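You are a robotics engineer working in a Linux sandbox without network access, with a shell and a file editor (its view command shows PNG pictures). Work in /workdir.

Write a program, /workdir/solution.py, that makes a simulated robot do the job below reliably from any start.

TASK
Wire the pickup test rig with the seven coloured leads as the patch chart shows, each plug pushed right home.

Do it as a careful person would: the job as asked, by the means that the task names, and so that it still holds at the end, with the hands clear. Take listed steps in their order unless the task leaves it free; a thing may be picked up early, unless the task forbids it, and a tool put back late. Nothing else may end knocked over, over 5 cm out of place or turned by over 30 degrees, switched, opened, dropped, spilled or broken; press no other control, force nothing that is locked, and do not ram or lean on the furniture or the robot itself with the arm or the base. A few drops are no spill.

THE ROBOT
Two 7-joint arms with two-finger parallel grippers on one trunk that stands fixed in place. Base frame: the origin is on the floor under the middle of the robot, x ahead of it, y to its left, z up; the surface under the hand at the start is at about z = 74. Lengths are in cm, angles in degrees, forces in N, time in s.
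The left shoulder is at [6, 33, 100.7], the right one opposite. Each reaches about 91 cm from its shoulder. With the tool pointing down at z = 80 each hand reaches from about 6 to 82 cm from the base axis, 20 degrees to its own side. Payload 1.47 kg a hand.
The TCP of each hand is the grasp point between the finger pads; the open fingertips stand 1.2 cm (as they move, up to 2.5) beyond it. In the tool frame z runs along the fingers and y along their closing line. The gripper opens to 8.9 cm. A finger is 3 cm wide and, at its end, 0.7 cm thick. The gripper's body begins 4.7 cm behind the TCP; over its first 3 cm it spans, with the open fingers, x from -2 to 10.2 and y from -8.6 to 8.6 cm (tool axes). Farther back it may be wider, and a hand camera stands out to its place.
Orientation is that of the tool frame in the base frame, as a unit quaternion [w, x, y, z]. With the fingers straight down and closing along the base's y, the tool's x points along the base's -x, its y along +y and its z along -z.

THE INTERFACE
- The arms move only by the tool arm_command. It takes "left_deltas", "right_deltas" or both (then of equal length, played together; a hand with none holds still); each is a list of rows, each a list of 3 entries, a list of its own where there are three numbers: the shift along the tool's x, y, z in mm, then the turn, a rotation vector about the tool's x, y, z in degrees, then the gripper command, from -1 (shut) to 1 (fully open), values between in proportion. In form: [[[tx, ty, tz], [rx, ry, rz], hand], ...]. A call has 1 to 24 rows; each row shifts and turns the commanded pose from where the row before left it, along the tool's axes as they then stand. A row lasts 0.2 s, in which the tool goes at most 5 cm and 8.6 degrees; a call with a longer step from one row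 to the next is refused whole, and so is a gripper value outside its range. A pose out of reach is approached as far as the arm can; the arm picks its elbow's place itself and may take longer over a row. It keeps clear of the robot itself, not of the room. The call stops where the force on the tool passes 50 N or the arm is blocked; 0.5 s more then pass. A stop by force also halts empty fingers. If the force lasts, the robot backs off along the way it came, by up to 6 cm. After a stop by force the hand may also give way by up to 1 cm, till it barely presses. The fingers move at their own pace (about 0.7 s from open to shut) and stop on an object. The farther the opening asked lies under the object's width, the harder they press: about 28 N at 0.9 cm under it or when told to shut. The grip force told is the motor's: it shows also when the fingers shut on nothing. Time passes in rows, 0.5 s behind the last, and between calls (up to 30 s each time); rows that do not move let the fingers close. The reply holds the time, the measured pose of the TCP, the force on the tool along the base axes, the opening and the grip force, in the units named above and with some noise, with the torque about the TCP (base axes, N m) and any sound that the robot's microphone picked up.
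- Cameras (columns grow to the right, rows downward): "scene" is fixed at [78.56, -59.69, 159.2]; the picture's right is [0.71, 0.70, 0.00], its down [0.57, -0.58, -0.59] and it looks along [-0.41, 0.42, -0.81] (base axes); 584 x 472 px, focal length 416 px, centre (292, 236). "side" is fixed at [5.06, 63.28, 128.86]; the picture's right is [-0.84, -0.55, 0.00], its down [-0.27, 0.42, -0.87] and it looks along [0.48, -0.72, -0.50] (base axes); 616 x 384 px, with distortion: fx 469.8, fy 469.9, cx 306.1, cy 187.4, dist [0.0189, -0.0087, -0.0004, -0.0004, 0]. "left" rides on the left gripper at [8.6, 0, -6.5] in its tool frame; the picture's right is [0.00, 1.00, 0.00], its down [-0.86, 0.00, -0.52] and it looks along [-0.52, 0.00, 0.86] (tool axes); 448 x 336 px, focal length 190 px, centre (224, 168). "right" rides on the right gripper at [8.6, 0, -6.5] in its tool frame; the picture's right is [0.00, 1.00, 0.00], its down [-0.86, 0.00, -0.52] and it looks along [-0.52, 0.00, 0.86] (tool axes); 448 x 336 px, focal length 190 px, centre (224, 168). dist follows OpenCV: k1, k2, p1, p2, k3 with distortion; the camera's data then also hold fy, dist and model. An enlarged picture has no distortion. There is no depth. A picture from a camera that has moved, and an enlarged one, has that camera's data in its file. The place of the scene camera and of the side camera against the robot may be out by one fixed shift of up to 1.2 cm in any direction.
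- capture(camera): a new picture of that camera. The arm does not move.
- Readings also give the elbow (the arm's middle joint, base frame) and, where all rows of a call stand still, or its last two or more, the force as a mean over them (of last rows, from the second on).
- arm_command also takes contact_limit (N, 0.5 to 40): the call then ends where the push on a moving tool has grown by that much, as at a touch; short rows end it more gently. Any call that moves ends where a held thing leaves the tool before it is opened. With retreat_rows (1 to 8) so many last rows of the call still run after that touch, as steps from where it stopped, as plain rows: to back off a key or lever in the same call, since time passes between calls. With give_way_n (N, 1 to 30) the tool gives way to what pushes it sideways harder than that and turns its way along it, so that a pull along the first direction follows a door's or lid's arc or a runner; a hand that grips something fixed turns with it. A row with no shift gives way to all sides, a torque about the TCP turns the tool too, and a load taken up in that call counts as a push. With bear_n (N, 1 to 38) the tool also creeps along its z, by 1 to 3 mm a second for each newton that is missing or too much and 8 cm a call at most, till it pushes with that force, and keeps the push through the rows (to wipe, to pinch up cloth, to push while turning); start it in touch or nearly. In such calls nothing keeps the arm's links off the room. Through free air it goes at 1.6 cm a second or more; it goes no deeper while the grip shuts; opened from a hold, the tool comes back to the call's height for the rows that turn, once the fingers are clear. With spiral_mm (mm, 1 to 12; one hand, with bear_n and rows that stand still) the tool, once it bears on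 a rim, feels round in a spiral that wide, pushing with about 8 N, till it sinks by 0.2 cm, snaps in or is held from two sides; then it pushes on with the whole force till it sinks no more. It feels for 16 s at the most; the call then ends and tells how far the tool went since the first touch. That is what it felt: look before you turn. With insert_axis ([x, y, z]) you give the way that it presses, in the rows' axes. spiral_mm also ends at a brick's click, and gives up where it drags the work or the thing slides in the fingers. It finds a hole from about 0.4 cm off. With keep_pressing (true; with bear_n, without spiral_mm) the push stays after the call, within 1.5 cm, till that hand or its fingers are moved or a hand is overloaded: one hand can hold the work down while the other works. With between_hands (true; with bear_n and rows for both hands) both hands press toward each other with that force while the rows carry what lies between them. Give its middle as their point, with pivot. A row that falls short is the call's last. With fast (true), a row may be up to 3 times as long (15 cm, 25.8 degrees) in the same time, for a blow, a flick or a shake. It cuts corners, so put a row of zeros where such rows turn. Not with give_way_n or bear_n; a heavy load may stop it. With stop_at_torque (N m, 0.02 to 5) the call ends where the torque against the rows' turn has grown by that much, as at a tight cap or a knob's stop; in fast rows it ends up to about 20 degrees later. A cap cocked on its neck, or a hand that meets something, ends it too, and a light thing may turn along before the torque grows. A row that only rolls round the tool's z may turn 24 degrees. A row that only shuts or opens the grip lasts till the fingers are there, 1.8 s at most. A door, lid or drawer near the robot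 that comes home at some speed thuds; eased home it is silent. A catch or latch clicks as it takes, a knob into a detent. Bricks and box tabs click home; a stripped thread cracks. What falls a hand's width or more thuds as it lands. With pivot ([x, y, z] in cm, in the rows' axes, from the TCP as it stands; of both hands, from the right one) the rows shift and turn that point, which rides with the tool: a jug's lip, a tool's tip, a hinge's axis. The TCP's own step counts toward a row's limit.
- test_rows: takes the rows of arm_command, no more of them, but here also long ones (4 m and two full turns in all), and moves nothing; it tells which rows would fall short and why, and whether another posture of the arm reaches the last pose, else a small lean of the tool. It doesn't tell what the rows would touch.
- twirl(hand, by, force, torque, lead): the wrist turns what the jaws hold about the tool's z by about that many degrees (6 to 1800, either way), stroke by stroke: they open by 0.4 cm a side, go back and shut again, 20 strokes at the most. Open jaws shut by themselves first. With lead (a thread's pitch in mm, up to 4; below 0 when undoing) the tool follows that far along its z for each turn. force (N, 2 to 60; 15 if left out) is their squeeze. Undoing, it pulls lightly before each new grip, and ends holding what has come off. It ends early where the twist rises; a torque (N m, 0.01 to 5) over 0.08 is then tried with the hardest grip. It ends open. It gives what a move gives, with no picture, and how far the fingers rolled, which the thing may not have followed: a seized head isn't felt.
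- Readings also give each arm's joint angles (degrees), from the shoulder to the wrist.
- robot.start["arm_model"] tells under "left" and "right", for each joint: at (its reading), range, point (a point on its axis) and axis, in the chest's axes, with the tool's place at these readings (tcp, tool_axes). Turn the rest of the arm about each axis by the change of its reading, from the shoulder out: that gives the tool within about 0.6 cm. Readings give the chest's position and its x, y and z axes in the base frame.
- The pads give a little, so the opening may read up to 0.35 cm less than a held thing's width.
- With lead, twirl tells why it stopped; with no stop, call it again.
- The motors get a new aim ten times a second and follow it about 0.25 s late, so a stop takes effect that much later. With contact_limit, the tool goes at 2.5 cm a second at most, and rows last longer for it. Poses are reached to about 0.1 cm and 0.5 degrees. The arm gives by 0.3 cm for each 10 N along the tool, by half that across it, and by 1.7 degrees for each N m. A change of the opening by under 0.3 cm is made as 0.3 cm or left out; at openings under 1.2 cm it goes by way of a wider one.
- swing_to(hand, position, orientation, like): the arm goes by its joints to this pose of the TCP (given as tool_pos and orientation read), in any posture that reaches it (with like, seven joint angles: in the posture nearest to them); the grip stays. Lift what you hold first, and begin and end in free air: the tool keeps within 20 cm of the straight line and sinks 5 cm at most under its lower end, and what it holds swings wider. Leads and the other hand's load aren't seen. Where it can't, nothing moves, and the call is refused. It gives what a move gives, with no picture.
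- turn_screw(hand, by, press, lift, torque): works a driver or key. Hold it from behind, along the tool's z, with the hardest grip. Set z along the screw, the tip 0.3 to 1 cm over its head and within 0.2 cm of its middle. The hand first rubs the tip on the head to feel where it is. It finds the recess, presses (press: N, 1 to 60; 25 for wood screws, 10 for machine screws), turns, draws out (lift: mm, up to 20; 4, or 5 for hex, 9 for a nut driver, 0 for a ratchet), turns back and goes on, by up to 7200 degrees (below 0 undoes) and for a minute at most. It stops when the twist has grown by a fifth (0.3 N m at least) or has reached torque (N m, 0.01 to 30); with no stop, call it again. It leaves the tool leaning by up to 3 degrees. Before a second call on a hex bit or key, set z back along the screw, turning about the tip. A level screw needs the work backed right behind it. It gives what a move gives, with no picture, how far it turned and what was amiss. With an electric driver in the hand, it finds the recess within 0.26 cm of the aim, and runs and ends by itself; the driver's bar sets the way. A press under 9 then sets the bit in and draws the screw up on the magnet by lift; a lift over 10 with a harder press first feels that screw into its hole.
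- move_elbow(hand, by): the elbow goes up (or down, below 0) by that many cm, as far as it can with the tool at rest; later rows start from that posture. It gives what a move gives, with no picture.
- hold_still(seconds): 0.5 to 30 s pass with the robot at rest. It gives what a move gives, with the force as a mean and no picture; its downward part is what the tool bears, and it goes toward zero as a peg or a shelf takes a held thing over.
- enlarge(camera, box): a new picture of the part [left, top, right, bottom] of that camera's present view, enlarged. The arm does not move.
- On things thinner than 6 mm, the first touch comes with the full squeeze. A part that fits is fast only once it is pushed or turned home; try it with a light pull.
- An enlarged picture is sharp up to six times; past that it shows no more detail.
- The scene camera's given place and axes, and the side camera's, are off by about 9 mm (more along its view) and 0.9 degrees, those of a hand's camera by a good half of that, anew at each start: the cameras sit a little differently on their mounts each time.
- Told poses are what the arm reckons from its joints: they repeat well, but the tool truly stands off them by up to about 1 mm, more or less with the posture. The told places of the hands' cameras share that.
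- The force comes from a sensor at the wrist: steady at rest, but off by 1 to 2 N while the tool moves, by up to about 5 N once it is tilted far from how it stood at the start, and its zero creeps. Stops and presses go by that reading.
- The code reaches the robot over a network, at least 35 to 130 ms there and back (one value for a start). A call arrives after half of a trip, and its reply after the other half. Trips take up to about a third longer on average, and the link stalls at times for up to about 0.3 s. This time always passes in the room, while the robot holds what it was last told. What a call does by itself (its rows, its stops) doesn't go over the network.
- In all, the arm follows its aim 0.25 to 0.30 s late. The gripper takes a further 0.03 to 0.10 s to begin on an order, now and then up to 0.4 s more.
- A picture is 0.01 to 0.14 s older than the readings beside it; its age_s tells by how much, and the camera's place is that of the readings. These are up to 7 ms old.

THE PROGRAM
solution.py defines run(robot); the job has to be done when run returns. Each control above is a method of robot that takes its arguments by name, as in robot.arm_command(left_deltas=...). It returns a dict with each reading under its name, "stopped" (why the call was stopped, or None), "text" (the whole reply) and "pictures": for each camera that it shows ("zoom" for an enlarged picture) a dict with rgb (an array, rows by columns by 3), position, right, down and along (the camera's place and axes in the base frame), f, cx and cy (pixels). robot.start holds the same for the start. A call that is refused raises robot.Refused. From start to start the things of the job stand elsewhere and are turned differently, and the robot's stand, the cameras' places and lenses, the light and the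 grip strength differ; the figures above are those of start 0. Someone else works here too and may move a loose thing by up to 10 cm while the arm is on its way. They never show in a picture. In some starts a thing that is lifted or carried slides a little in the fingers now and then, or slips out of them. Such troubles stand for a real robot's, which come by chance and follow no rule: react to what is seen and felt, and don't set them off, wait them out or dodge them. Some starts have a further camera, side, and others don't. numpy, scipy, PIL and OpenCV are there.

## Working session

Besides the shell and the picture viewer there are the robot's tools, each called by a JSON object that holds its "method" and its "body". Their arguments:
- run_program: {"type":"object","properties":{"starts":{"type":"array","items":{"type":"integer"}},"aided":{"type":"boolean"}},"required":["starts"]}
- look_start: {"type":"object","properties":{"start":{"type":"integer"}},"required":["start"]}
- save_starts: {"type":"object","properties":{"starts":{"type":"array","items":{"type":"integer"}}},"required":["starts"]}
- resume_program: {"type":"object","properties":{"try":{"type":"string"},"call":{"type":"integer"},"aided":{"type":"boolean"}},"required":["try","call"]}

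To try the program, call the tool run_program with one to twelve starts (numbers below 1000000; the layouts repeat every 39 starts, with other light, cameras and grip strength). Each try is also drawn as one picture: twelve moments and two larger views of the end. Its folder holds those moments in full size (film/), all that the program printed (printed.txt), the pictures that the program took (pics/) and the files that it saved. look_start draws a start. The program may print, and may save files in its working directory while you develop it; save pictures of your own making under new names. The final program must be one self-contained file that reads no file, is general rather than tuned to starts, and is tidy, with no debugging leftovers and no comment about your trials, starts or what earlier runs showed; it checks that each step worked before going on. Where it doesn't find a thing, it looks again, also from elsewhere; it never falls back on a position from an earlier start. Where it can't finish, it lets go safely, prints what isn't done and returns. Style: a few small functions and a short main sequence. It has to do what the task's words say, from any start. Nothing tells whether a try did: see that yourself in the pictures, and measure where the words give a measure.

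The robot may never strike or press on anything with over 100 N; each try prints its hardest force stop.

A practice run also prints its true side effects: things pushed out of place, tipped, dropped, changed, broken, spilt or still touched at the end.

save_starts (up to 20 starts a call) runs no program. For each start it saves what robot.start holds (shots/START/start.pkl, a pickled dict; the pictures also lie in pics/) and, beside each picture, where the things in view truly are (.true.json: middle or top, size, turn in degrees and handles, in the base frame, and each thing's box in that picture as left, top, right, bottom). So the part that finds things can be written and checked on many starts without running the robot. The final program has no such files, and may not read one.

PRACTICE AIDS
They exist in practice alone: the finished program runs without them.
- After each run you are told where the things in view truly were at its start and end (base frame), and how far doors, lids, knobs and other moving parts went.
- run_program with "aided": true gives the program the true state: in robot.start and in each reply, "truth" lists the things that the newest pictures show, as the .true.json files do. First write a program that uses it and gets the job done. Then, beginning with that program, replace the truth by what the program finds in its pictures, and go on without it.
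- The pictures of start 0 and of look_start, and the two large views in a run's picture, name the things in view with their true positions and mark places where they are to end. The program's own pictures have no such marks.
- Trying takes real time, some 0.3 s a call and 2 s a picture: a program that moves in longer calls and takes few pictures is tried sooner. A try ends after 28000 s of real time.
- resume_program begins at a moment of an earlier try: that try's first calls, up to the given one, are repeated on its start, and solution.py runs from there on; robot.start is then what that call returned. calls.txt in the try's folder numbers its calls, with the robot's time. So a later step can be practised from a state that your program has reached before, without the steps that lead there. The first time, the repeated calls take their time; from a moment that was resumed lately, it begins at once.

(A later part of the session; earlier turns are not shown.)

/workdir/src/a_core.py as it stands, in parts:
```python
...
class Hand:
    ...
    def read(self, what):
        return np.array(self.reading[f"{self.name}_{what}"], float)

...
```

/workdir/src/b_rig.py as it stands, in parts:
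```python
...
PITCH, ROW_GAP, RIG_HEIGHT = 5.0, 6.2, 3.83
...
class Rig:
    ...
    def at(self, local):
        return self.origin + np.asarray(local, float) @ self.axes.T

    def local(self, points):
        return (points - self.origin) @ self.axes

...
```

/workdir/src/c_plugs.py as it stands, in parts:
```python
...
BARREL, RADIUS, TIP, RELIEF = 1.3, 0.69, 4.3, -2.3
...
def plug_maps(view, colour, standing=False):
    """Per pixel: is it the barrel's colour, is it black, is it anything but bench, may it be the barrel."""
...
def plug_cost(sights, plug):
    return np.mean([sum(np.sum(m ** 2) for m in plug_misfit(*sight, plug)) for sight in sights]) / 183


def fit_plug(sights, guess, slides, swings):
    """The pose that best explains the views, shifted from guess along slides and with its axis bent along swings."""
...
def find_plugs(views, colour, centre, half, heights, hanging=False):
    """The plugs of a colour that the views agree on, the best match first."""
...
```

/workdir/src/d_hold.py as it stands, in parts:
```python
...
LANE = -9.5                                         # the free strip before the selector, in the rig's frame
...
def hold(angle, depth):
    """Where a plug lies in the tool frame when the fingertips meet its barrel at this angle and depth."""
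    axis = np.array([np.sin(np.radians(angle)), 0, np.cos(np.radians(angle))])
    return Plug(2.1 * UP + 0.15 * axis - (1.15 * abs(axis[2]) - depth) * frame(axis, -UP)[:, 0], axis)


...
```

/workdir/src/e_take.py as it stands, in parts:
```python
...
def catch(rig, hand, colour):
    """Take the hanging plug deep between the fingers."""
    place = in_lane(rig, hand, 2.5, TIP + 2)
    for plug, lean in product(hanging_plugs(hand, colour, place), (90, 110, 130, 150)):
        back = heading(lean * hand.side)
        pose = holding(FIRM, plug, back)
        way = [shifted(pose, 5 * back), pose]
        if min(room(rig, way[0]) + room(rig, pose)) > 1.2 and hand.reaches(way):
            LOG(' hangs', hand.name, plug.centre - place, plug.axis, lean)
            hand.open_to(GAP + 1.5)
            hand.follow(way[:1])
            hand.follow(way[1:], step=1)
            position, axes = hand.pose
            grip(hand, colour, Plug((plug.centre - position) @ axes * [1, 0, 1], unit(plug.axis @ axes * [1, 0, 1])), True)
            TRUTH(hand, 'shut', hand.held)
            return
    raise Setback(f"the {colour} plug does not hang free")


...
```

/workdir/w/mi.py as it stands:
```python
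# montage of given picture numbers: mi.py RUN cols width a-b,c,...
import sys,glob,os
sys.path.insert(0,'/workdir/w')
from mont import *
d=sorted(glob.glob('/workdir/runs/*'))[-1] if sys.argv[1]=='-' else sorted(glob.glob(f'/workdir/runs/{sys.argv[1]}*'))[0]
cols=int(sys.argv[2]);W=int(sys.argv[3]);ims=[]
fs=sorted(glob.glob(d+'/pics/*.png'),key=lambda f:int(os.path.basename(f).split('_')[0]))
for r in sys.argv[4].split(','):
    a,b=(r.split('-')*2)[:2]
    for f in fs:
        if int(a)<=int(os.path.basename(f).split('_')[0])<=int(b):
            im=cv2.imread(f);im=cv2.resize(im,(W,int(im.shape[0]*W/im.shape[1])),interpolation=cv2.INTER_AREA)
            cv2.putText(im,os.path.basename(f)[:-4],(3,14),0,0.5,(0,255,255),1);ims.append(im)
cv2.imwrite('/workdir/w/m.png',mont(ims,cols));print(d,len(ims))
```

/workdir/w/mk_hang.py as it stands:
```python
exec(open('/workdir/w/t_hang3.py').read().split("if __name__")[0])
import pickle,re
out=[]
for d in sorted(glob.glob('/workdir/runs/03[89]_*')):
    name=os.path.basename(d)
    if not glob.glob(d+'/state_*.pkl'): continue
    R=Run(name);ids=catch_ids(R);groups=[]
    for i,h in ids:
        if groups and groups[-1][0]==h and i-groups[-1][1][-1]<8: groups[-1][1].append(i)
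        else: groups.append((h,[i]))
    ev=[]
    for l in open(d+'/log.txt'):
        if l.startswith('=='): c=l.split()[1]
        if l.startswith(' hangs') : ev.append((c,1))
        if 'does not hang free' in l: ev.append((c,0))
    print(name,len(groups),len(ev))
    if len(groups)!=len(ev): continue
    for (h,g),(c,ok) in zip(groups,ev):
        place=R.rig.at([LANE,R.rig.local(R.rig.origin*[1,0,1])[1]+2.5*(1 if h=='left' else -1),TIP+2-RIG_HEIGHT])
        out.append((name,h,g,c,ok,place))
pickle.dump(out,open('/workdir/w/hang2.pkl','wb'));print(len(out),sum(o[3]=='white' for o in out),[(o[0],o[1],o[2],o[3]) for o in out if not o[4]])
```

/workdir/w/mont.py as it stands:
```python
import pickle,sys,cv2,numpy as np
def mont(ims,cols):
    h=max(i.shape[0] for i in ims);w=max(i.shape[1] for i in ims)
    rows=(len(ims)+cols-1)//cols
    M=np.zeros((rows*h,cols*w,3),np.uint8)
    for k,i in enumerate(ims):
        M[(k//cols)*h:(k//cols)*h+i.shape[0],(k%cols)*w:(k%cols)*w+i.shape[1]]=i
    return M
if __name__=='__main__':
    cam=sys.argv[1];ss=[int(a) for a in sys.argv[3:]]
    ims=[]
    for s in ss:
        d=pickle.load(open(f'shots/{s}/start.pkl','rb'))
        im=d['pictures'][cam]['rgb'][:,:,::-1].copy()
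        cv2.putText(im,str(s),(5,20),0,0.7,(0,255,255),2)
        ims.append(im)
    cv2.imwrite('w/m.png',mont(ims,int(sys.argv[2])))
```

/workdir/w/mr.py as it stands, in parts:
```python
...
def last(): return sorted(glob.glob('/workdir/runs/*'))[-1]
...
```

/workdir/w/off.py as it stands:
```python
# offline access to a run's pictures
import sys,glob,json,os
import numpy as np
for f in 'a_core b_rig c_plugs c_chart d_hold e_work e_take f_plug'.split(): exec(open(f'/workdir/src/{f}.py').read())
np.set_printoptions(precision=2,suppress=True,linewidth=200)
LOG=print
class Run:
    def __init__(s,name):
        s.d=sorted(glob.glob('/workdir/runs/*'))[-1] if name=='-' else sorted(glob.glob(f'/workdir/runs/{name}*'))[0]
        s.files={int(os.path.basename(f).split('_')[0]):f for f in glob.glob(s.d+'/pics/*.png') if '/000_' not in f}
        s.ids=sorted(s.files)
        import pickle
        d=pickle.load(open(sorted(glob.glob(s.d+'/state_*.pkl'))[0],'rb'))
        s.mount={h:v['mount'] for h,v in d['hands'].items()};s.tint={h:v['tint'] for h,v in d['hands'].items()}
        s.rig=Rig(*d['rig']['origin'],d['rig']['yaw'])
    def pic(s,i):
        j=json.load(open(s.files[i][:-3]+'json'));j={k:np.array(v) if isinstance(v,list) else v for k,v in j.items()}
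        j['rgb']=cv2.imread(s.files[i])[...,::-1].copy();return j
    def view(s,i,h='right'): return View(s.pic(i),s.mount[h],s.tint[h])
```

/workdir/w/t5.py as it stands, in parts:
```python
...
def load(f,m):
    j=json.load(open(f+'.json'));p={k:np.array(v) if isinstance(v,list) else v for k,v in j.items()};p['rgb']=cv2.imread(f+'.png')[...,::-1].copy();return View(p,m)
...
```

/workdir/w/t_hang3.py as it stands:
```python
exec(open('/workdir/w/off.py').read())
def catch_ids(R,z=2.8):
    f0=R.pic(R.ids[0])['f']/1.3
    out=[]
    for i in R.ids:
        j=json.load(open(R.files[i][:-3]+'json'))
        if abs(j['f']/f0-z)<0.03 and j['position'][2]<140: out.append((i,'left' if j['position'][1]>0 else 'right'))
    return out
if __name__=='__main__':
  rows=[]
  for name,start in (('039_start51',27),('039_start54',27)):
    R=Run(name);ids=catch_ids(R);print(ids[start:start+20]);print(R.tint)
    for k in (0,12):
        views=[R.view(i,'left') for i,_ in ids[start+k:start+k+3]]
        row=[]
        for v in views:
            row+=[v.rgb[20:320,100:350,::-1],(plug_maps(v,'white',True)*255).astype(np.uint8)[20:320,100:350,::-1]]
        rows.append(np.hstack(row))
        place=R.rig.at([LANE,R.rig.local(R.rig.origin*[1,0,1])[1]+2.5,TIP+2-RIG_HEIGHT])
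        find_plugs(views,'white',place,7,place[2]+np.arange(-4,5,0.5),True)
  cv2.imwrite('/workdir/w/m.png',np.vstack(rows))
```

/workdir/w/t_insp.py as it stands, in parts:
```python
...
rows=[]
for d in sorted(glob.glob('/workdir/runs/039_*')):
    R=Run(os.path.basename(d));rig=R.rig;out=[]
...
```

```bash
cd /workdir; grep -A42 "== green" w/l64.txt | cut -c1-250 | head -48; echo; grep -v "found\|SAVED\|push 15\|chart" runs/046_start59/log.txt | sed 's/array//g; s/  */ /g' | grep -A32 "== yellow" | cut -c1-250
```

```text
== green 2 D 05:57:21
 pick left -0.1 [ 0.12 21.19 -3.14] [ 0.93 0.36 -0. ] [0.94 0. 0.34] [ 0.32 0.12 -0.94]
 refit 0.08 [-0. 0.02 -0.12] [ 0. -0. -0.]
 hangs right [-0.52 -0.97 -0.91] [-0.03 0.09 -1. ] 90
 hangs left [-0.17 -0.67 0.12] [ 0.08 -0.2 -0.98] 90
 refit 0.13 [-0. 0. -0.08] [ 0. -0. 0.]
 probes none [[-0.17,-0.05,0.6],[-0.04,-0.14,0.6],[-0.12,-0.0,0.6],[0.04,0.02,0.58],[-0.49,-0.14,0.59],[0.22,-0.17,0.58],[-0.41,0.2,0.58],[-0.25,-0.36,0.57],[0.43,0.03,0.44],[0.36,0.15,0.53]
 retry 
 refit 0.15 [ 0. -0. -0.05] [0. 0. 0.]
 probes none [[-0.16,0.02,0.58],[0.02,-0.08,0.52],[-0.1,-0.24,0.56],[-0.49,-0.05,0.51],[-0.28,-0.15,0.51],[0.21,-0.04,0.42],[0.38,-0.27,0.52],[0.04,0.04,-0.02],[0.25,0.31,0.52],[0.4,0.03,0.5
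 retry 
 refit 0.21 [-0. 0. -0.] [-0. 0. 0.]
 probes none [[-0.11,-0.05,-0.24],[-0.3,-0.18,-0.23],[-0.24,0.08,-0.22],[0.17,-0.09,-0.22],[-0.09,-0.27,-0.22],[-0.65,-0.08,-0.33],[-0.41,0.13,-0.22],[-0.64,-0.23,-0.33],[-0.35,-0.1,-0.23],[
 retry 
 refit 0.13 [ 0. -0. -0.06] [-0. 0. 0.]
 probes none [[-0.07,-0.01,-0.15],[-0.3,-0.07,-0.16],[-0.16,-0.23,-0.16],[0.23,-0.12,-0.18],[0.05,-0.19,-0.17],[-0.74,-0.12,-0.38],[-0.47,0.02,-0.16],[-0.7,-0.22,-0.34],[-0.62,-0.25,-0.28],[
 retry 
SETBACK the green plug does not go into socket D [([-15., -30., 19., 149., 53., 70., 67.]), ([ -4., 31., 46., 118., 35., 19., 92.])] [(1.35), (1.35)]
 best only 0.45
 best only 0.6
 best only 0.67
 hangs right [2.43 1.15 2.16] [-0.44 0.43 -0.79] 90
SETBACK the green plug does not go into socket D [([-12., -29., 16., 149., 53., 69., 67.]), ([-15., 32., 56., 120., 22., 19., 103.])] [(1.35), (0.33)]
 hangs right [2.68 2.03 0.48] [-0.32 0.31 -0.9 ] 90
 refit 0.13 [-0. 0. -0.14] [-0. 0. -0.]
 probes 1 [[-0.17,-0.12,-1.12]]
 push 19 -0.72 [-2.1 -0.3 17.1] 1.41 
 push 23 -0.04 [-2.6 -0.9 22.8] 1.41 
 push 27 -0.11 [-1.5 0.5 26.1] 1.41 
 refit 0.43 [-0. -0. 0.02] [ 0. -0. 0.]
 stuck -2.9238221624618035
 retry 
 refit 0.14 [-0. -0. 0.] [-0. -0. 0.]
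 probes 3 [[-0.09,-0.05,-0.23],[-0.32,-0.1,-0.13],[0.06,-0.15,-1.15]]
 push 19 -0.7 [-3.2 -0.7 19. ] 1.35 
 push 23 -0.08 [-1.4 0.4 22.8] 1.35 
 push 27 -0.03 [-1. -0.1 26.9] 1.35 
 refit 0.62 [-0. -0. -0.05] [0. 0. 0.]
 stuck -2.84326285065886
 retry 
 refit 0.13 [-0. 0. 0.06] [0. 0. 0.]
 probes 1 [[-0.06,-0.07,-1.29]]
 push 19 -0.76 [-2.6 -0.6 19.3] 1.41 
--
== green 2 D 06:22:12
 pick right -0.2 [-10.44 -4.65 -3.14] [ 0.96 0.29 -0. ] [1. 0. 0.] [-0. 0. -1.]
 refit 0.31 [ 0.01 0.02 -0.16] [ 0.01 0.02 -0. ]
 hangs left [-3.68 -2.73 4.02] [-0.15 -0.51 -0.85] 90

== yellow 5 C 05:55:04
 pick right -0.2 [ 4.11 -54.07 -3.14] [-0.98 0.19 0. ] [1. 0. 0.] [-0. -0. -1.]
 refit 0.03 [-0.03 0.01 -0.05] [ 0. -0. -0.]
 hangs left [-0.58 0.64 0.05] [-0.05 -0.07 -1. ] 90
 hangs right [ 0.48 -0.49 1.02] [ 0.09 -0.01 -1. ] 90
 ring 2 [-0.03 0.02 -0. ] 0.01 [ 0.01 -0.01 0. ]
 refit 0.15 [-0. 0. 0.02] [0. 0. 0.]
 probes none [[-0.03,-0.02,0.06],[-0.21,-0.07,0.08],[-0.02,-0.26,0.06],[0.23,-0.07,0.06],[-0.57,-0.05,0.08],[0.12,0.26,0.06],[-0.24,0.09,0.08],[0.47,0.06,0.08],[-0.31,-0.27,0.06],[0.3,-0.35,0.06],[-0.17,0.33,0.06],[0.51,-0.13,0.05]]
 retry 
 refit 0.17 [0. 0. 0.17] [0. 0. 0.]
 probes none [[-0.08,-0.08,0.08],[0.18,-0.01,0.09],[0.02,0.05,0.07],[-0.41,0.0,0.08],[-0.16,0.09,0.07],[-0.32,-0.2,0.08],[0.47,-0.11,0.09],[0.14,-0.23,0.07],[0.33,0.22,0.08],[-0.71,-0.16,0.07],[-0.09,-0.33,0.08],[0.04,0.38,0.07]]
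 retry 
 ring 2 [-0.07 0.03 0. ] 0.08 [ 0.05 0.01 -0. ]
 refit 0.19 [-0. -0. -0.] [ 0. -0. -0.]
 probes none [[-0.05,0.03,0.01],[0.16,-0.12,0.04],[-0.14,-0.14,0.02],[-0.3,-0.05,0.0],[-0.22,0.22,0.01],[0.21,0.14,0.01],[0.55,-0.07,-0.03],[-0.59,-0.03,0.01],[-0.45,-0.19,0.01],[0.34,-0.32,0.02],[-0.1,-0.29,-0.01],[0.35,0.05,-0.0]]
 retry 
 refit 0.16 [ 0. -0. 0.03] [-0. 0. 0.]
 probes none [[0.01,-0.07,-0.04],[-0.22,0.07,-0.04],[-0.21,-0.24,-0.04],[0.3,0.03,-0.76],[0.31,-0.11,-0.77],[0.18,0.05,-0.11],[0.41,-0.01,-0.22],[0.5,-0.19,-0.24],[0.38,-0.15,-0.77],[0.22,-0.2,-0.74],[0.55,-0.15,-0.11],[0.38,-0.25,-0.81]]
 retry 
SETBACK the yellow plug does not go into socket C [([-29., -8., 63., 129., 61., 47., 84.]), ([ -4., 17., 16., 122., 52., 46., 62.])] [(1.41), (1.41)]
 hangs right [0.83 0.75 0.55] [ 0.06 0.07 -1. ] 90
 ring 2 [-0.07 0.01 0. ] 0.05 [ 0.03 0.02 -0. ]
 refit 0.08 [-0. -0. -0.06] [-0. 0. 0.]
 probes 1 [[-0.11,-0.08,-1.17]]
 push 19 -1.06 [-1.9 -2.4 18.8] 1.41 snap
 tip right C -90 [-0.1 -0.08 -3.17] [-10. 24. 24. 122. 52. 39. 58.]
 ring 1 [ 0.08 0.07 -0. ] -0.0 [0. 0. 0.]
 refit 0.14 [-0. -0. -0.09] [ 0. -0. -0.]
 probes 1 [[-0.07,-0.03,-1.12]]
 push 19 -1.1 [-1.8 1. 17.7] 1.41 snap
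 tip left 5 120 [-0.13 -0.03 -3.19] [ 40. 39. 16. 110. 19. -9. 150.]
== green 2 D 05:59:14
 off [ 1.25 -1.52 0.59] None [116. -78.8 -14.7 181.3 -62.1 105.7 113.4] [ 19.39 57.41 111.4 ]
```

```bash
cd /workdir; python3 - <<'EOF'
import glob,json,os
for r in ('046_start59','046_start64','046_start63','046_start50'):
    fs=sorted(glob.glob(f'/workdir/runs/{r}/pics/*_zoom.json'),key=lambda f:int(os.path.basename(f).split('_')[0]))
    print(r,[int(os.path.basename(f).split('_')[0]) for f in fs if json.load(open(f))['position'][2]>140])
EOF
python3 w/mi.py 046_start59 5 330 440-600
```

```text
046_start59 [196, 356, 467, 499, 534, 565, 567, 632, 747, 864, 975, 1088]
046_start64 [204, 374, 495, 623, 661, 696, 728, 730, 764, 812, 832, 850, 865, 868, 973, 988, 1007, 1024, 1026, 1069, 1087, 1105, 1119, 1122, 1167, 1181, 1201, 1216, 1219, 1237, 1262, 1299, 1422, 1542, 1653, 1742, 1813, 1837]
046_start63 [207, 363, 523, 649, 777, 890, 1030, 1063, 1094, 1109, 1112, 1223, 1246, 1286, 1321, 1323, 1363, 1443, 1468, 1492, 1508, 1598, 1623, 1647, 1705, 1728, 1751, 1768]
046_start50 [141, 145, 149, 284, 318, 359, 390, 394, 456, 527, 562, 581, 595, 597, 612, 629, 807, 902, 918, 935, 1072, 1203, 1324, 1436, 1548, 1608, 1633, 1658, 1716, 1741, 1765, 1781]
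/workdir/runs/046_start59 20
```

View /workdir/w/m.png

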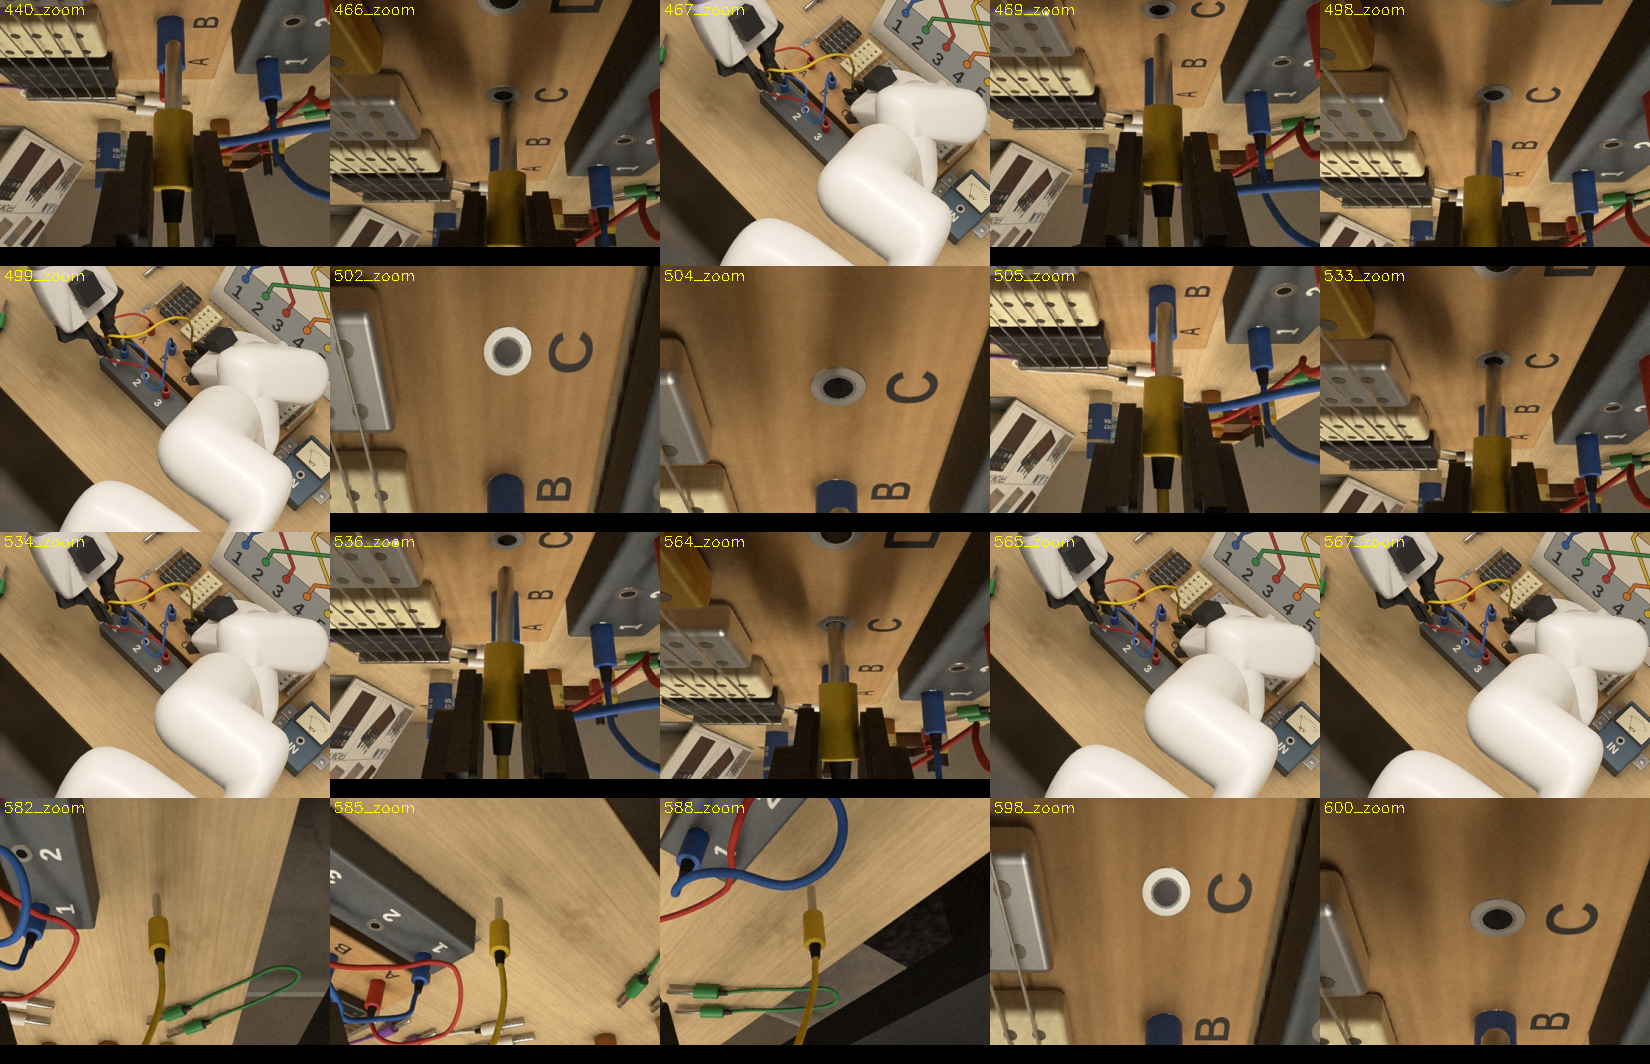

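```bash
cd /workdir; sed -i 's/03\[89\]_\*/046_*/; s/hang2.pkl/hang3.pkl/' w/mk_hang.py; python3 w/mk_hang.py | tail -12 | cut -c1-300; cat > w/t_hang7.py <<'EOF'
exec(open('/workdir/w/off.py').read())
import pickle
LOG=lambda *a:None
data=pickle.load(open('/workdir/w/hang3.pkl','rb'));runs={}
for name,h,g,c,ok,place in data:
    R=runs.get(name) or Run(name);runs[name]=R
    views=[R.view(i,h) for i in g]
    p=find_plugs(views,c,place,7,place[2]+np.arange(-4,5,0.5),True)
    sights=[(v,plug_maps(v,c,True)) for v in views]
    if p:
        cs=np.array([plug_cost([s],p[0]) for s in sights])
        if cs.max()<0.13 and len(g)==3: continue
    print(name[-2:],h[0],g,c,ok,*((p[0].centre-place,p[0].axis,cs) if p else ('none',)))
    if ok and len(g)==3:
      for pair in ((0,1),(0,2),(1,2)):
        q=find_plugs([views[k] for k in pair],c,place,7,place[2]+np.arange(-4,5,0.5),True)
        if q: print('        ',pair,q[0].centre-place,q[0].axis,np.array([plug_cost([s],q[0]) for s in sights]))
EOF
python3 w/t_hang7.py > w/o.txt; wc -l w/o.txt; grep -A3 "^5[6-9]\|^6[012]" w/o.txt | head -70
```

```text
046_start50 22 22
046_start56 14 14
046_start57 14 14
046_start58 14 14
046_start59 15 15
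046_start60 14 14
046_start61 14 14
046_start62 14 14
046_start63 27 27
046_start64 23 23
171 20 [('046_start50', 'left', [1601, 1604, 1607], 'red'), ('046_start50', 'left', [1626, 1629, 1632], 'red'), ('046_start50', 'left', [1651, 1654, 1657], 'red'), ('046_start50', 'left', [1709, 1712, 1715], 'red'), ('046_start50', 'left', [1734, 1737, 1740], 'red'), ('046_start50', 'left', [1758, 1
115 w/o.txt
56 l [279, 282, 285] blue 1 [-0.69  0.89 -0.43] [-0.04 -0.09 -0.99] [0.11 0.13 0.14]
         (0, 1) [-0.65  0.72 -0.58] [-0.03 -0.09 -1.  ] [0.11 0.12 0.28]
         (0, 2) [-0.73  0.84 -0.52] [-0.07 -0.09 -0.99] [0.14 0.18 0.12]
         (1, 2) [-0.72  0.84 -0.5 ] [-0.04 -0.05 -1.  ] [0.17 0.14 0.14]
56 r [944, 947, 950] purple 1 [-0.57 -1.    0.17] [-0.06  0.08 -0.99] [0.09 0.1  0.35]
         (0, 1) [-0.49 -0.9   0.06] [-0.03  0.1  -0.99] [0.06 0.08 0.51]
         (0, 2) [-0.58 -1.05  0.18] [-0.07  0.07 -1.  ] [0.1  0.12 0.33]
         (1, 2) [-0.61 -1.04  0.23] [-0.08  0.06 -0.99] [0.16 0.1  0.32]
58 l [293, 296, 299] blue 1 [-0.63  0.71 -0.54] [-0.04 -0.09 -1.  ] [0.12 0.15 0.15]
         (0, 1) [-0.62  0.68 -0.53] [ 0.   -0.11 -0.99] [0.14 0.11 0.21]
         (0, 2) [-0.65  0.69 -0.58] [-0.05 -0.08 -1.  ] [0.14 0.16 0.13]
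         (1, 2) [-0.64  0.69 -0.57] [-0.05 -0.06 -1.  ] [0.15 0.15 0.13]
58 r [318, 321, 324] blue 1 [-0.24  0.56  0.17] [ 0.05  0.04 -1.  ] [0.11 0.13 0.14]
         (0, 1) [-0.17  0.66  0.07] [ 0.07  0.05 -1.  ] [0.1  0.11 0.27]
         (0, 2) [-0.27  0.59  0.08] [ 0.04  0.05 -1.  ] [0.12 0.22 0.11]
         (1, 2) [-0.24  0.55  0.14] [ 0.03  0.02 -1.  ] [0.13 0.15 0.11]
58 l [652, 655, 658] green 1 [-0.05 -0.5   0.21] [ 0.07 -0.21 -0.97] [0.11 0.15 0.12]
         (0, 1) [-0.04 -0.5   0.21] [ 0.09 -0.23 -0.97] [0.11 0.14 0.14]
         (0, 2) [-0.08 -0.53  0.17] [ 0.05 -0.22 -0.97] [0.11 0.2  0.1 ]
         (1, 2) [-0.05 -0.49  0.21] [ 0.09 -0.19 -0.98] [0.13 0.14 0.13]
59 l [274, 277, 280] blue 1 [ 0.54  0.68 -0.63] [ 0.04 -0.06 -1.  ] [0.17 0.19 0.15]
         (0, 1) [ 0.53  0.7  -0.57] [ 0.07 -0.08 -0.99] [0.17 0.16 0.21]
         (0, 2) [ 0.53  0.67 -0.65] [ 0.   -0.12 -0.99] [0.15 0.22 0.12]
         (1, 2) [ 0.55  0.69 -0.63] [ 0.05 -0.05 -1.  ] [0.19 0.18 0.16]
59 r [297, 300, 304] blue 1 [0.06 0.48 0.22] [-0.07 -0.01 -1.  ] [0.27 0.18 0.13]
         (0, 1) [0.11 0.67 0.07] [-0.03  0.   -1.  ] [0.24 0.14 0.37]
         (0, 2) [0.13 0.37 0.43] [-0.05  0.01 -1.  ] [0.18 0.46 0.16]
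         (1, 2) [0.   0.52 0.11] [-0.05  0.01 -1.  ] [0.46 0.1  0.12]
59 r [421, 424, 427] yellow 1 [ 0.48 -0.49  1.02] [ 0.09 -0.01 -1.  ] [0.13 0.29 0.13]
         (0, 1) [ 0.4  -0.68  1.01] [ 0.07 -0.07 -0.99] [0.22 0.14 0.47]
         (0, 2) [ 0.39 -0.25  0.92] [ 0.05  0.05 -1.  ] [0.06 0.77 0.08]
         (1, 2) [ 0.53 -0.53  0.85] [ 0.06 -0.02 -1.  ] [0.36 0.13 0.26]
59 l [697, 700, 703] green 1 [-0.09 -0.43  0.41] [ 0.09 -0.18 -0.98] [0.12 0.15 0.13]
         (0, 1) [-0.07 -0.46  0.4 ] [ 0.1  -0.2  -0.98] [0.12 0.13 0.16]
         (0, 2) [-0.1  -0.45  0.38] [ 0.07 -0.2  -0.98] [0.12 0.18 0.11]
         (1, 2) [-0.09 -0.42  0.4 ] [ 0.09 -0.17 -0.98] [0.13 0.14 0.12]
60 l [283, 286, 289] blue 1 [ 0.57  0.76 -0.58] [ 0.05 -0.1  -0.99] [0.1  0.13 0.13]
         (0, 1) [ 0.57  0.77 -0.55] [ 0.06 -0.11 -0.99] [0.1  0.12 0.15]
         (0, 2) [ 0.54  0.71 -0.66] [ 0.04 -0.11 -0.99] [0.08 0.24 0.11]
         (1, 2) [ 0.59  0.78 -0.56] [ 0.06 -0.08 -1.  ] [0.13 0.12 0.13]
60 r [307, 310, 313] blue 1 [0.11 0.15 0.16] [-0.06  0.08 -0.99] [0.11 0.11 0.13]
         (0, 1) [0.17 0.19 0.1 ] [-0.05  0.07 -1.  ] [0.11 0.1  0.2 ]
         (0, 2) [0.08 0.2  0.12] [-0.07  0.09 -0.99] [0.1  0.19 0.12]
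         (1, 2) [0.1  0.14 0.16] [-0.07  0.08 -0.99] [0.11 0.12 0.13]
61 l [285, 288, 291] blue 1 [ 0.68  1.07 -0.51] [ 0.03 -0.11 -0.99] [0.15 0.16 0.17]
         (0, 1) [ 0.67  1.11 -0.46] [ 0.05 -0.11 -0.99] [0.17 0.13 0.24]
         (0, 2) [ 0.68  1.05 -0.52] [ 0.01 -0.1  -1.  ] [0.15 0.19 0.15]
         (1, 2) [ 0.69  1.05 -0.52] [ 0.05 -0.04 -1.  ] [0.21 0.16 0.17]
61 r [745, 748, 751] white 1 [ 0.68 -0.27 -0.87] [ 0.04  0.11 -0.99] [0.05 0.08 0.18]
         (0, 1) [ 0.73 -0.23 -0.86] [ 0.08  0.11 -0.99] [0.06 0.06 0.23]
         (0, 2) [ 0.67 -0.26 -0.89] [ 0.03  0.12 -0.99] [0.06 0.1  0.17]
         (1, 2) [ 0.68 -0.26 -0.89] [ 0.03  0.11 -0.99] [0.05 0.09 0.17]
61 l [990, 993, 996] purple 1 [-0.19 -0.3   0.59] [ 0.07 -0.21 -0.97] [0.13 0.15 0.15]
         (0, 1) [-0.18 -0.29  0.6 ] [ 0.08 -0.22 -0.97] [0.14 0.14 0.17]
         (0, 2) [-0.18 -0.28  0.62] [ 0.04 -0.23 -0.97] [0.13 0.23 0.13]
         (1, 2) [-0.2 -0.3  0.6] [ 0.1  -0.19 -0.98] [0.17 0.15 0.16]
```

```bash
cd /workdir; cat > w/mk_hold.py <<'EOF'
# for each first-attempt plug_in: catch views, in-hand picture, offset found by the dabs
exec(open('/workdir/w/t_hang3.py').read().split("if __name__")[0])
import pickle,re
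out=[]
for d in sorted(glob.glob('/workdir/runs/039_*')+glob.glob('/workdir/runs/046_*')):
    name=os.path.basename(d);R=Run(name);groups=[]
    for i,h in catch_ids(R):
        if groups and groups[-1][0]==h and i-groups[-1][1][-1]<8: groups[-1][1].append(i)
        else: groups.append((h,[i]))
    inh=[i for i,_ in catch_ids(R,2.6)]
    L=open(d+'/log.txt').read().split('\n');gi=0;last={};ri=0;prev='';fresh={}
    for k,l in enumerate(L):
        if l.startswith('=='): c=l.split()[1];far=l.split()[3];hand='right'
        if l.startswith(' hangs'): last[l.split()[1]]=groups[gi];fresh[l.split()[1]]=True;gi+=1
        if 'does not hang free' in l: gi+=1
        if l.startswith('   refit') and not prev.startswith(' pick'):
            i=inh[ri];ri+=1
            j=json.load(open(R.files[i][:-3]+'json'));hand='right' if j['along'][1]>0 else 'left'
            if L[k+1].startswith('   probes') and fresh.get(hand):
                fresh[hand]=False
                dabs=np.array(eval(L[k+1][L[k+1].index('[['):]))
                out.append(dict(name=name,hand=hand,c=c,views=last[hand][1],inhand=i,dabs=dabs,ok='none' not in L[k+1]))
        prev=l
    print(name,ri,len(inh),gi,len(groups))
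pickle.dump(out,open('/workdir/w/hold.pkl','wb'));print(len(out))
EOF
python3 w/mk_hold.py; cat > w/t_hold.py <<'EOF'
exec(open('/workdir/w/off.py').read())
import pickle
LOG=lambda *a:None
data=pickle.load(open('/workdir/w/hold.pkl','rb'));runs={}
for D in data:
    name,h,c=D['name'],D['hand'],D['c']
    R=runs.get(name) or Run(name);runs[name]=R
    place=R.rig.at([LANE,R.rig.local(R.rig.origin*[1,0,1])[1]+2.5*(1 if h=='left' else -1),TIP+2-RIG_HEIGHT])
    views=[R.view(i,h) for i in D['views']]
    p=find_plugs(views,c,place,7,place[2]+np.arange(-4,5,0.5),True)
    D['dis']=np.nan
    if p:
        p=p[0];offs=[]
        for v in views:
            f=fit_plug([(v,plug_maps(v,c,True))],p,v.axes[:,:2].T,np.zeros((0,3)))
            offs.append((f.centre-p.centre)@v.axes[:,:2])
        D['offs']=np.array(offs);D['dis']=np.abs(offs).max();D['plug']=(p.centre-place,p.axis)
pickle.dump(data,open('/workdir/w/hold2.pkl','wb'))
EOF
time python3 w/t_hold.py
```

```text
039_start44 15 15 14 14
039_start45 14 14 14 14
039_start48 17 17 14 14
039_start49 15 15 17 17
039_start50 14 14 14 14
039_start51 12 12 19 19
039_start52 14 14 14 14
039_start53 14 14 14 14
039_start54 14 14 19 19
039_start55 14 14 15 15
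046_start50 26 26 22 22
046_start56 14 14 14 14
046_start57 14 14 14 14
046_start58 16 16 14 14
046_start59 18 18 15 15
046_start60 14 14 14 14
046_start61 14 14 14 14
046_start62 14 14 14 14
046_start63 28 28 27 27
046_start64 52 52 23 23
284
real	2m2.015s
user	1m53.263s
sys	0m8.814s
```

```bash
cd /workdir; wc -l src/*.py; cat src/a_core.py
```

```text
  262 src/a_core.py
  107 src/b_rig.py
   47 src/c_chart.py
  140 src/c_plugs.py
  104 src/d_hold.py
  161 src/e_take.py
   99 src/e_work.py
  226 src/f_plug.py
   55 src/y_debug.py
   30 src/z_collect.py
   75 src/z_main.py
   17 src/z_r1.py
   22 src/z_t1.py
   18 src/z_t2.py
   42 src/z_t3.py
   24 src/z_t4.py
   36 src/z_t5.py
 1465 total
"""Wire the pickup test rig as its patch chart shows.

Lengths are in cm and angles in degrees, in the robot's base frame unless said otherwise.
"""
from collections import namedtuple
from contextlib import suppress
from itertools import combinations, islice, product

import cv2
import numpy as np
from scipy import ndimage
from scipy.optimize import least_squares, linear_sum_assignment
from scipy.spatial.transform import Rotation

UP = np.array([0.0, 0.0, 1.0])
LENS = np.array([8.6, 0.0, -6.5])                   # a hand camera in its tool frame
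LENS_AXES = np.array([[0, 1, 0], [-0.8556, 0, -0.5176], [-0.5176, 0, 0.8556]]).T
FULL_OPENING = 8.87
SHOULDER, PARKED = (6, 33, 100.7), (38, 51, 111)    # for the left arm; the right one's are opposite
WORK_HEIGHT = 74.0
CRUISE = 94                                         # the fingertips clear the cords from here up


class Setback(Exception):
    """A step did not work; the caller looks again and tries anew."""


# ---------------------------------------------------------------- geometry

def unit(v):
    v = np.asarray(v, float)
    return v / np.linalg.norm(v, axis=-1, keepdims=True)


def heading(angle):
    return np.array([np.cos(np.radians(angle)), np.sin(np.radians(angle)), 0.0])


def bearing(v):
    return np.degrees(np.arctan2(v[1], v[0]))


def turn(axis, angle):
    return Rotation.from_rotvec(np.asarray(axis, float) * np.radians(angle)).as_matrix()


def frame(z, x):
    """The axes with this z whose x lies nearest to the given x."""
    z = unit(z)
    x = unit(x - z * np.dot(x, z))
    return np.stack([x, np.cross(z, x), z], 1)


def wrapped(angle):
    return (angle + 180) % 360 - 180


def tilt_between(a, b):
    """The axis and angle of the shortest turn from one direction to another."""
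    normal = np.cross(a, b)
    return normal / (np.linalg.norm(normal) + 1e-12), np.degrees(np.arctan2(np.linalg.norm(normal), a @ b))


def facing(axes):
    """The bearing of a tool's x, were its fingers set straight down."""
    return bearing(turn(*tilt_between(axes[:, 2], -UP)) @ axes[:, 0])


def roll_between(r0, r1):
    """The turn about the tool's z that is left once that axis has tilted the short way."""
    return bearing(((turn(*tilt_between(r0[:, 2], r1[:, 2])) @ r0).T @ r1)[:, 0])


def waypoints(start, goal, extra_roll=0, count=None):
    """Poses from start to goal: the tool's z tilts the short way while it rolls about it."""
    (p0, r0), (p1, r1) = start, goal
    (normal, tilt), roll = tilt_between(r0[:, 2], r1[:, 2]), roll_between(r0, r1) + extra_roll
    n = count or int(np.hypot(tilt, roll) / 65) + 1
    return [(p0 + (p1 - p0) * s, turn(normal, tilt * s) @ r0 @ turn(UP, roll * s)) for s in np.arange(1, n + 1) / n]


def shifted(pose, shift):
    return pose[0] + shift, pose[1]


# ---------------------------------------------------------------- pictures

class View:
    """A picture with its camera, corrected for how that camera sits on its mount."""

    def __init__(self, picture, mount, tint=None):
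        self.picture, self.rgb, self.f, self.tint = picture, picture["rgb"], picture["f"], tint
        axes = np.stack([picture["right"], picture["down"], picture["along"]], 1)
        self.position = picture["position"] + axes @ mount[:3]
        self.axes = axes @ turn(mount[3:], 1)
        self.centre = np.array([picture["cx"], picture["cy"]]) - 0.5

    def project(self, points):
        d = (points - self.position) @ self.axes
        return d[..., :2] / np.maximum(d[..., 2:], 1e-3) * self.f + self.centre

    def rays(self, pixels):
        d = (pixels - self.centre) / self.f
        return unit(np.concatenate([d, np.ones_like(d[..., :1])], -1) @ self.axes.T)

    def sample(self, image, points):
        """The image's values at a two-dimensional array of points; 0 outside the picture."""
        return cv2.remap(image, self.project(points).astype(np.float32), None, cv2.INTER_LINEAR)


def grid(centre, half, cell):
    """A level lattice of points about centre."""
    xs, ys = (np.arange(-n, n + 1) * cell for n in np.round(np.broadcast_to(half, 2) / cell))
    return centre + np.stack(np.broadcast_arrays(xs[:, None], ys[None, :], 0.0), -1)


def peaks(score, spacing, least):
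    top = (score == ndimage.maximum_filter(score, spacing)) & (score > least)
    return sorted(map(tuple, np.argwhere(top)), key=lambda at: -score[at])


# ---------------------------------------------------------------- hands

class Hand:
    def __init__(self, robot, name):
        self.robot, self.name, self.reading = robot, name, robot.start
        self.side, self.other = 1 if name == "left" else -1, None
        self.shoulder = np.multiply(SHOULDER, [1, self.side, 1])
        self.mount, self.tint = np.zeros(6), None
        self.command, self.sounds = 1.0, ""
        self.held, self.deep = None, False          # the plug in the tool frame; whether it was taken deep
        self.misses = [np.array([-0.13, 0, 0])]     # where sockets were felt, from where they were seen

    def read(self, what):
        return np.array(self.reading[f"{self.name}_{what}"], float)

    @property
    def pose(self):
        return self.read("tool_pos"), Rotation.from_quat(np.roll(self.read("orientation"), -1)).as_matrix()

    def rows(self, goals, roll=0, step=None):
        """Rows through the goals, cut to this step if given; roll is added on the way to the second goal."""
        poses, rows = [self.pose], []
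        for i, goal in enumerate(goals):
            poses += waypoints(poses[-1], goal, roll * (i == 1))
        for (p0, r0), (p1, r1) in zip(poses, poses[1:]):
            spin = Rotation.from_matrix(r0.T @ r1).as_rotvec(degrees=True)
            n = int(max(np.linalg.norm(p1 - p0) / step, np.linalg.norm(spin) / min(8, 3 * step))) + 1 if step else 1
            rows += [[((p1 - p0) @ r0 @ turn(spin, k / n) * 10 / n).tolist(), (spin / n).tolist(), self.command]
                     for k in range(n)]
        return rows

    def play(self, rows, others_rows=(), **options):
        """Run the rows; return why the arm stopped early, if it did."""
        for i in range(0, len(rows), 24):
            deltas = {hand.name + "_deltas": r[i:i + 24] for hand, r in ((self, rows), (self.other, others_rows)) if r}
            self.reading = self.other.reading = self.robot.arm_command(**deltas, **options)
            self.sounds += str(self.reading.get("heard") or "")
            if self.reading["stopped"]:
                return self.reading["stopped"]
        return None

    def rest(self, rows):
        return [[[0, 0, 0], [0, 0, 0], self.command]] * rows

    def reaches(self, goals, roll=0):
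        try:
            reply = self.robot.test_rows(**{self.name + "_deltas": self.rows(goals, roll)})
        except self.robot.Refused:
            return False
        return "fall short" not in reply["text"]

    def follow(self, goals, roll=0, step=4.0):
        """Go through the poses in free air; an arm that falls short raises its elbow and goes on."""
        stopped = self.play(self.rows(goals, roll, step) + self.rest(2))
        for again in range(3):
            short = np.linalg.norm(self.pose[0] - goals[-1][0])
            if stopped or short > 1.3: LOG('   off', (self.pose[0] - goals[-1][0]), stopped, self.read('joint angles'), self.read('elbow'))
            if stopped or short > 8 or short < 0.15 and np.trace(self.pose[1].T @ goals[-1][1]) > 2.9997:
                break
            if again and short > 0.5:
                self.reading = self.robot.move_elbow(hand=self.name, by=12)
            stopped = self.play(self.rows(goals[-1:], step=1) + self.rest(2))
        if stopped or np.linalg.norm(self.pose[0] - goals[-1][0]) > 0.5:
            raise Setback(f"the {self.name} hand did not get there: {stopped or 'out of reach'}")

    def feel(self, goal, force, step=0.2):
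        """Creep to a pose; return whether something stopped the hand."""
        return bool(self.play(self.rows([goal], step=step), contact_limit=force))

    def route(self, goal, then=()):
        """(poses, roll) over everything to goal, with the wrist least wound; or None."""
        position, axes = self.pose
        lifted = [shifted(pose, UP * max(0, CRUISE - pose[0][2])) for pose in (self.pose, goal)]
        swing = bearing(goal[0] - self.shoulder) - bearing(position - self.shoulder)
        wound = self.side * self.read("joint angles")[6] - roll_between(axes, goal[1]) - swing
        for roll in sorted((0, 360, -360), key=lambda roll: abs(wound - roll)):
            if abs(wound - roll) < 205 and self.reaches([*lifted, goal, *then], roll):
                return [*lifted, goal], roll
        return None

    def hovering(self, place, azimuth):
        """The tool at a place with its x toward azimuth: fingers down, or outward where the place is far."""
        out = (place - self.shoulder) * [1, 1, 0]
        lean = np.clip(2.5 * (np.linalg.norm(out) - 58), 0, 35)
        return place, turn(unit(np.cross(out, UP)), lean) @ frame(-UP, heading(azimuth))

    def rise(self, height):
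        self.play(self.rows([shifted(self.pose, UP * max(0, height - self.pose[0][2]))], step=3))

    def park(self):
        """Rise, and go to the side in an easy posture."""
        self.rise(PARKED[2] - 3)
        place = np.multiply(PARKED, [1, self.side, 1])
        try:
            self.reading = self.robot.swing_to(hand=self.name, position=place.tolist(), orientation=[0, 1, 0, 0],
                                               like=[-30, -20, 0, 114, 0, 87, -30])
        except self.robot.Refused:
            LOG('   swing refused', self.read('joint angles'))
            self.play(self.rows([self.hovering(place, facing(self.pose[1]))], step=3))

    def open_to(self, gap):
        self.command, self.deep = 2 * gap / FULL_OPENING - 1, False
        self.play(self.rest(1))

    @property
    def loaded(self):
        return self.command == -1 and self.read("finger_gap") > 0.15

    @property
    def plug(self):
        position, axes = self.pose
        return Plug(position + axes @ self.held.centre, axes @ self.held.axis)

    def look(self, point, zoom):
        """An enlarged view about a point."""
        p, r = self.pose
        d = (point - p - r @ LENS) @ r @ LENS_AXES
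        middle = np.array([224.0, 168.0])
        half = middle / zoom
        at = np.clip(middle + 190 * d[:2] / d[2], half, 2 * middle - half)
        reply = self.robot.enlarge(camera=self.name, box=np.r_[at - half, at + half].tolist())
        return View(reply["pictures"]["zoom"], self.mount, self.tint)

    def look_from(self, point, distance, slant, zoom, azimuths=(0, 45, -45, 90, -90)):
        """A view down at a point, or None if the camera cannot get there."""
        for azimuth in azimuths:
            route = self.route(camera_pose(point, distance, azimuth, slant))
            if route:
                with suppress(Setback):
                    self.follow(*route)
                    return self.look(point, zoom)
                break
        return None


def camera_pose(target, distance, azimuth=0, slant=(0, 0)):
    """The tool pose whose camera looks down at target; the picture's top is toward azimuth."""
    along = unit([slant[0], slant[1], -1])
    down = frame(along, -heading(azimuth))[:, 0]
    axes = np.stack([np.cross(down, along), down, along], 1) @ LENS_AXES.T
    return target - along * distance - axes @ LENS, Rotation.from_matrix(axes).as_matrix()
```

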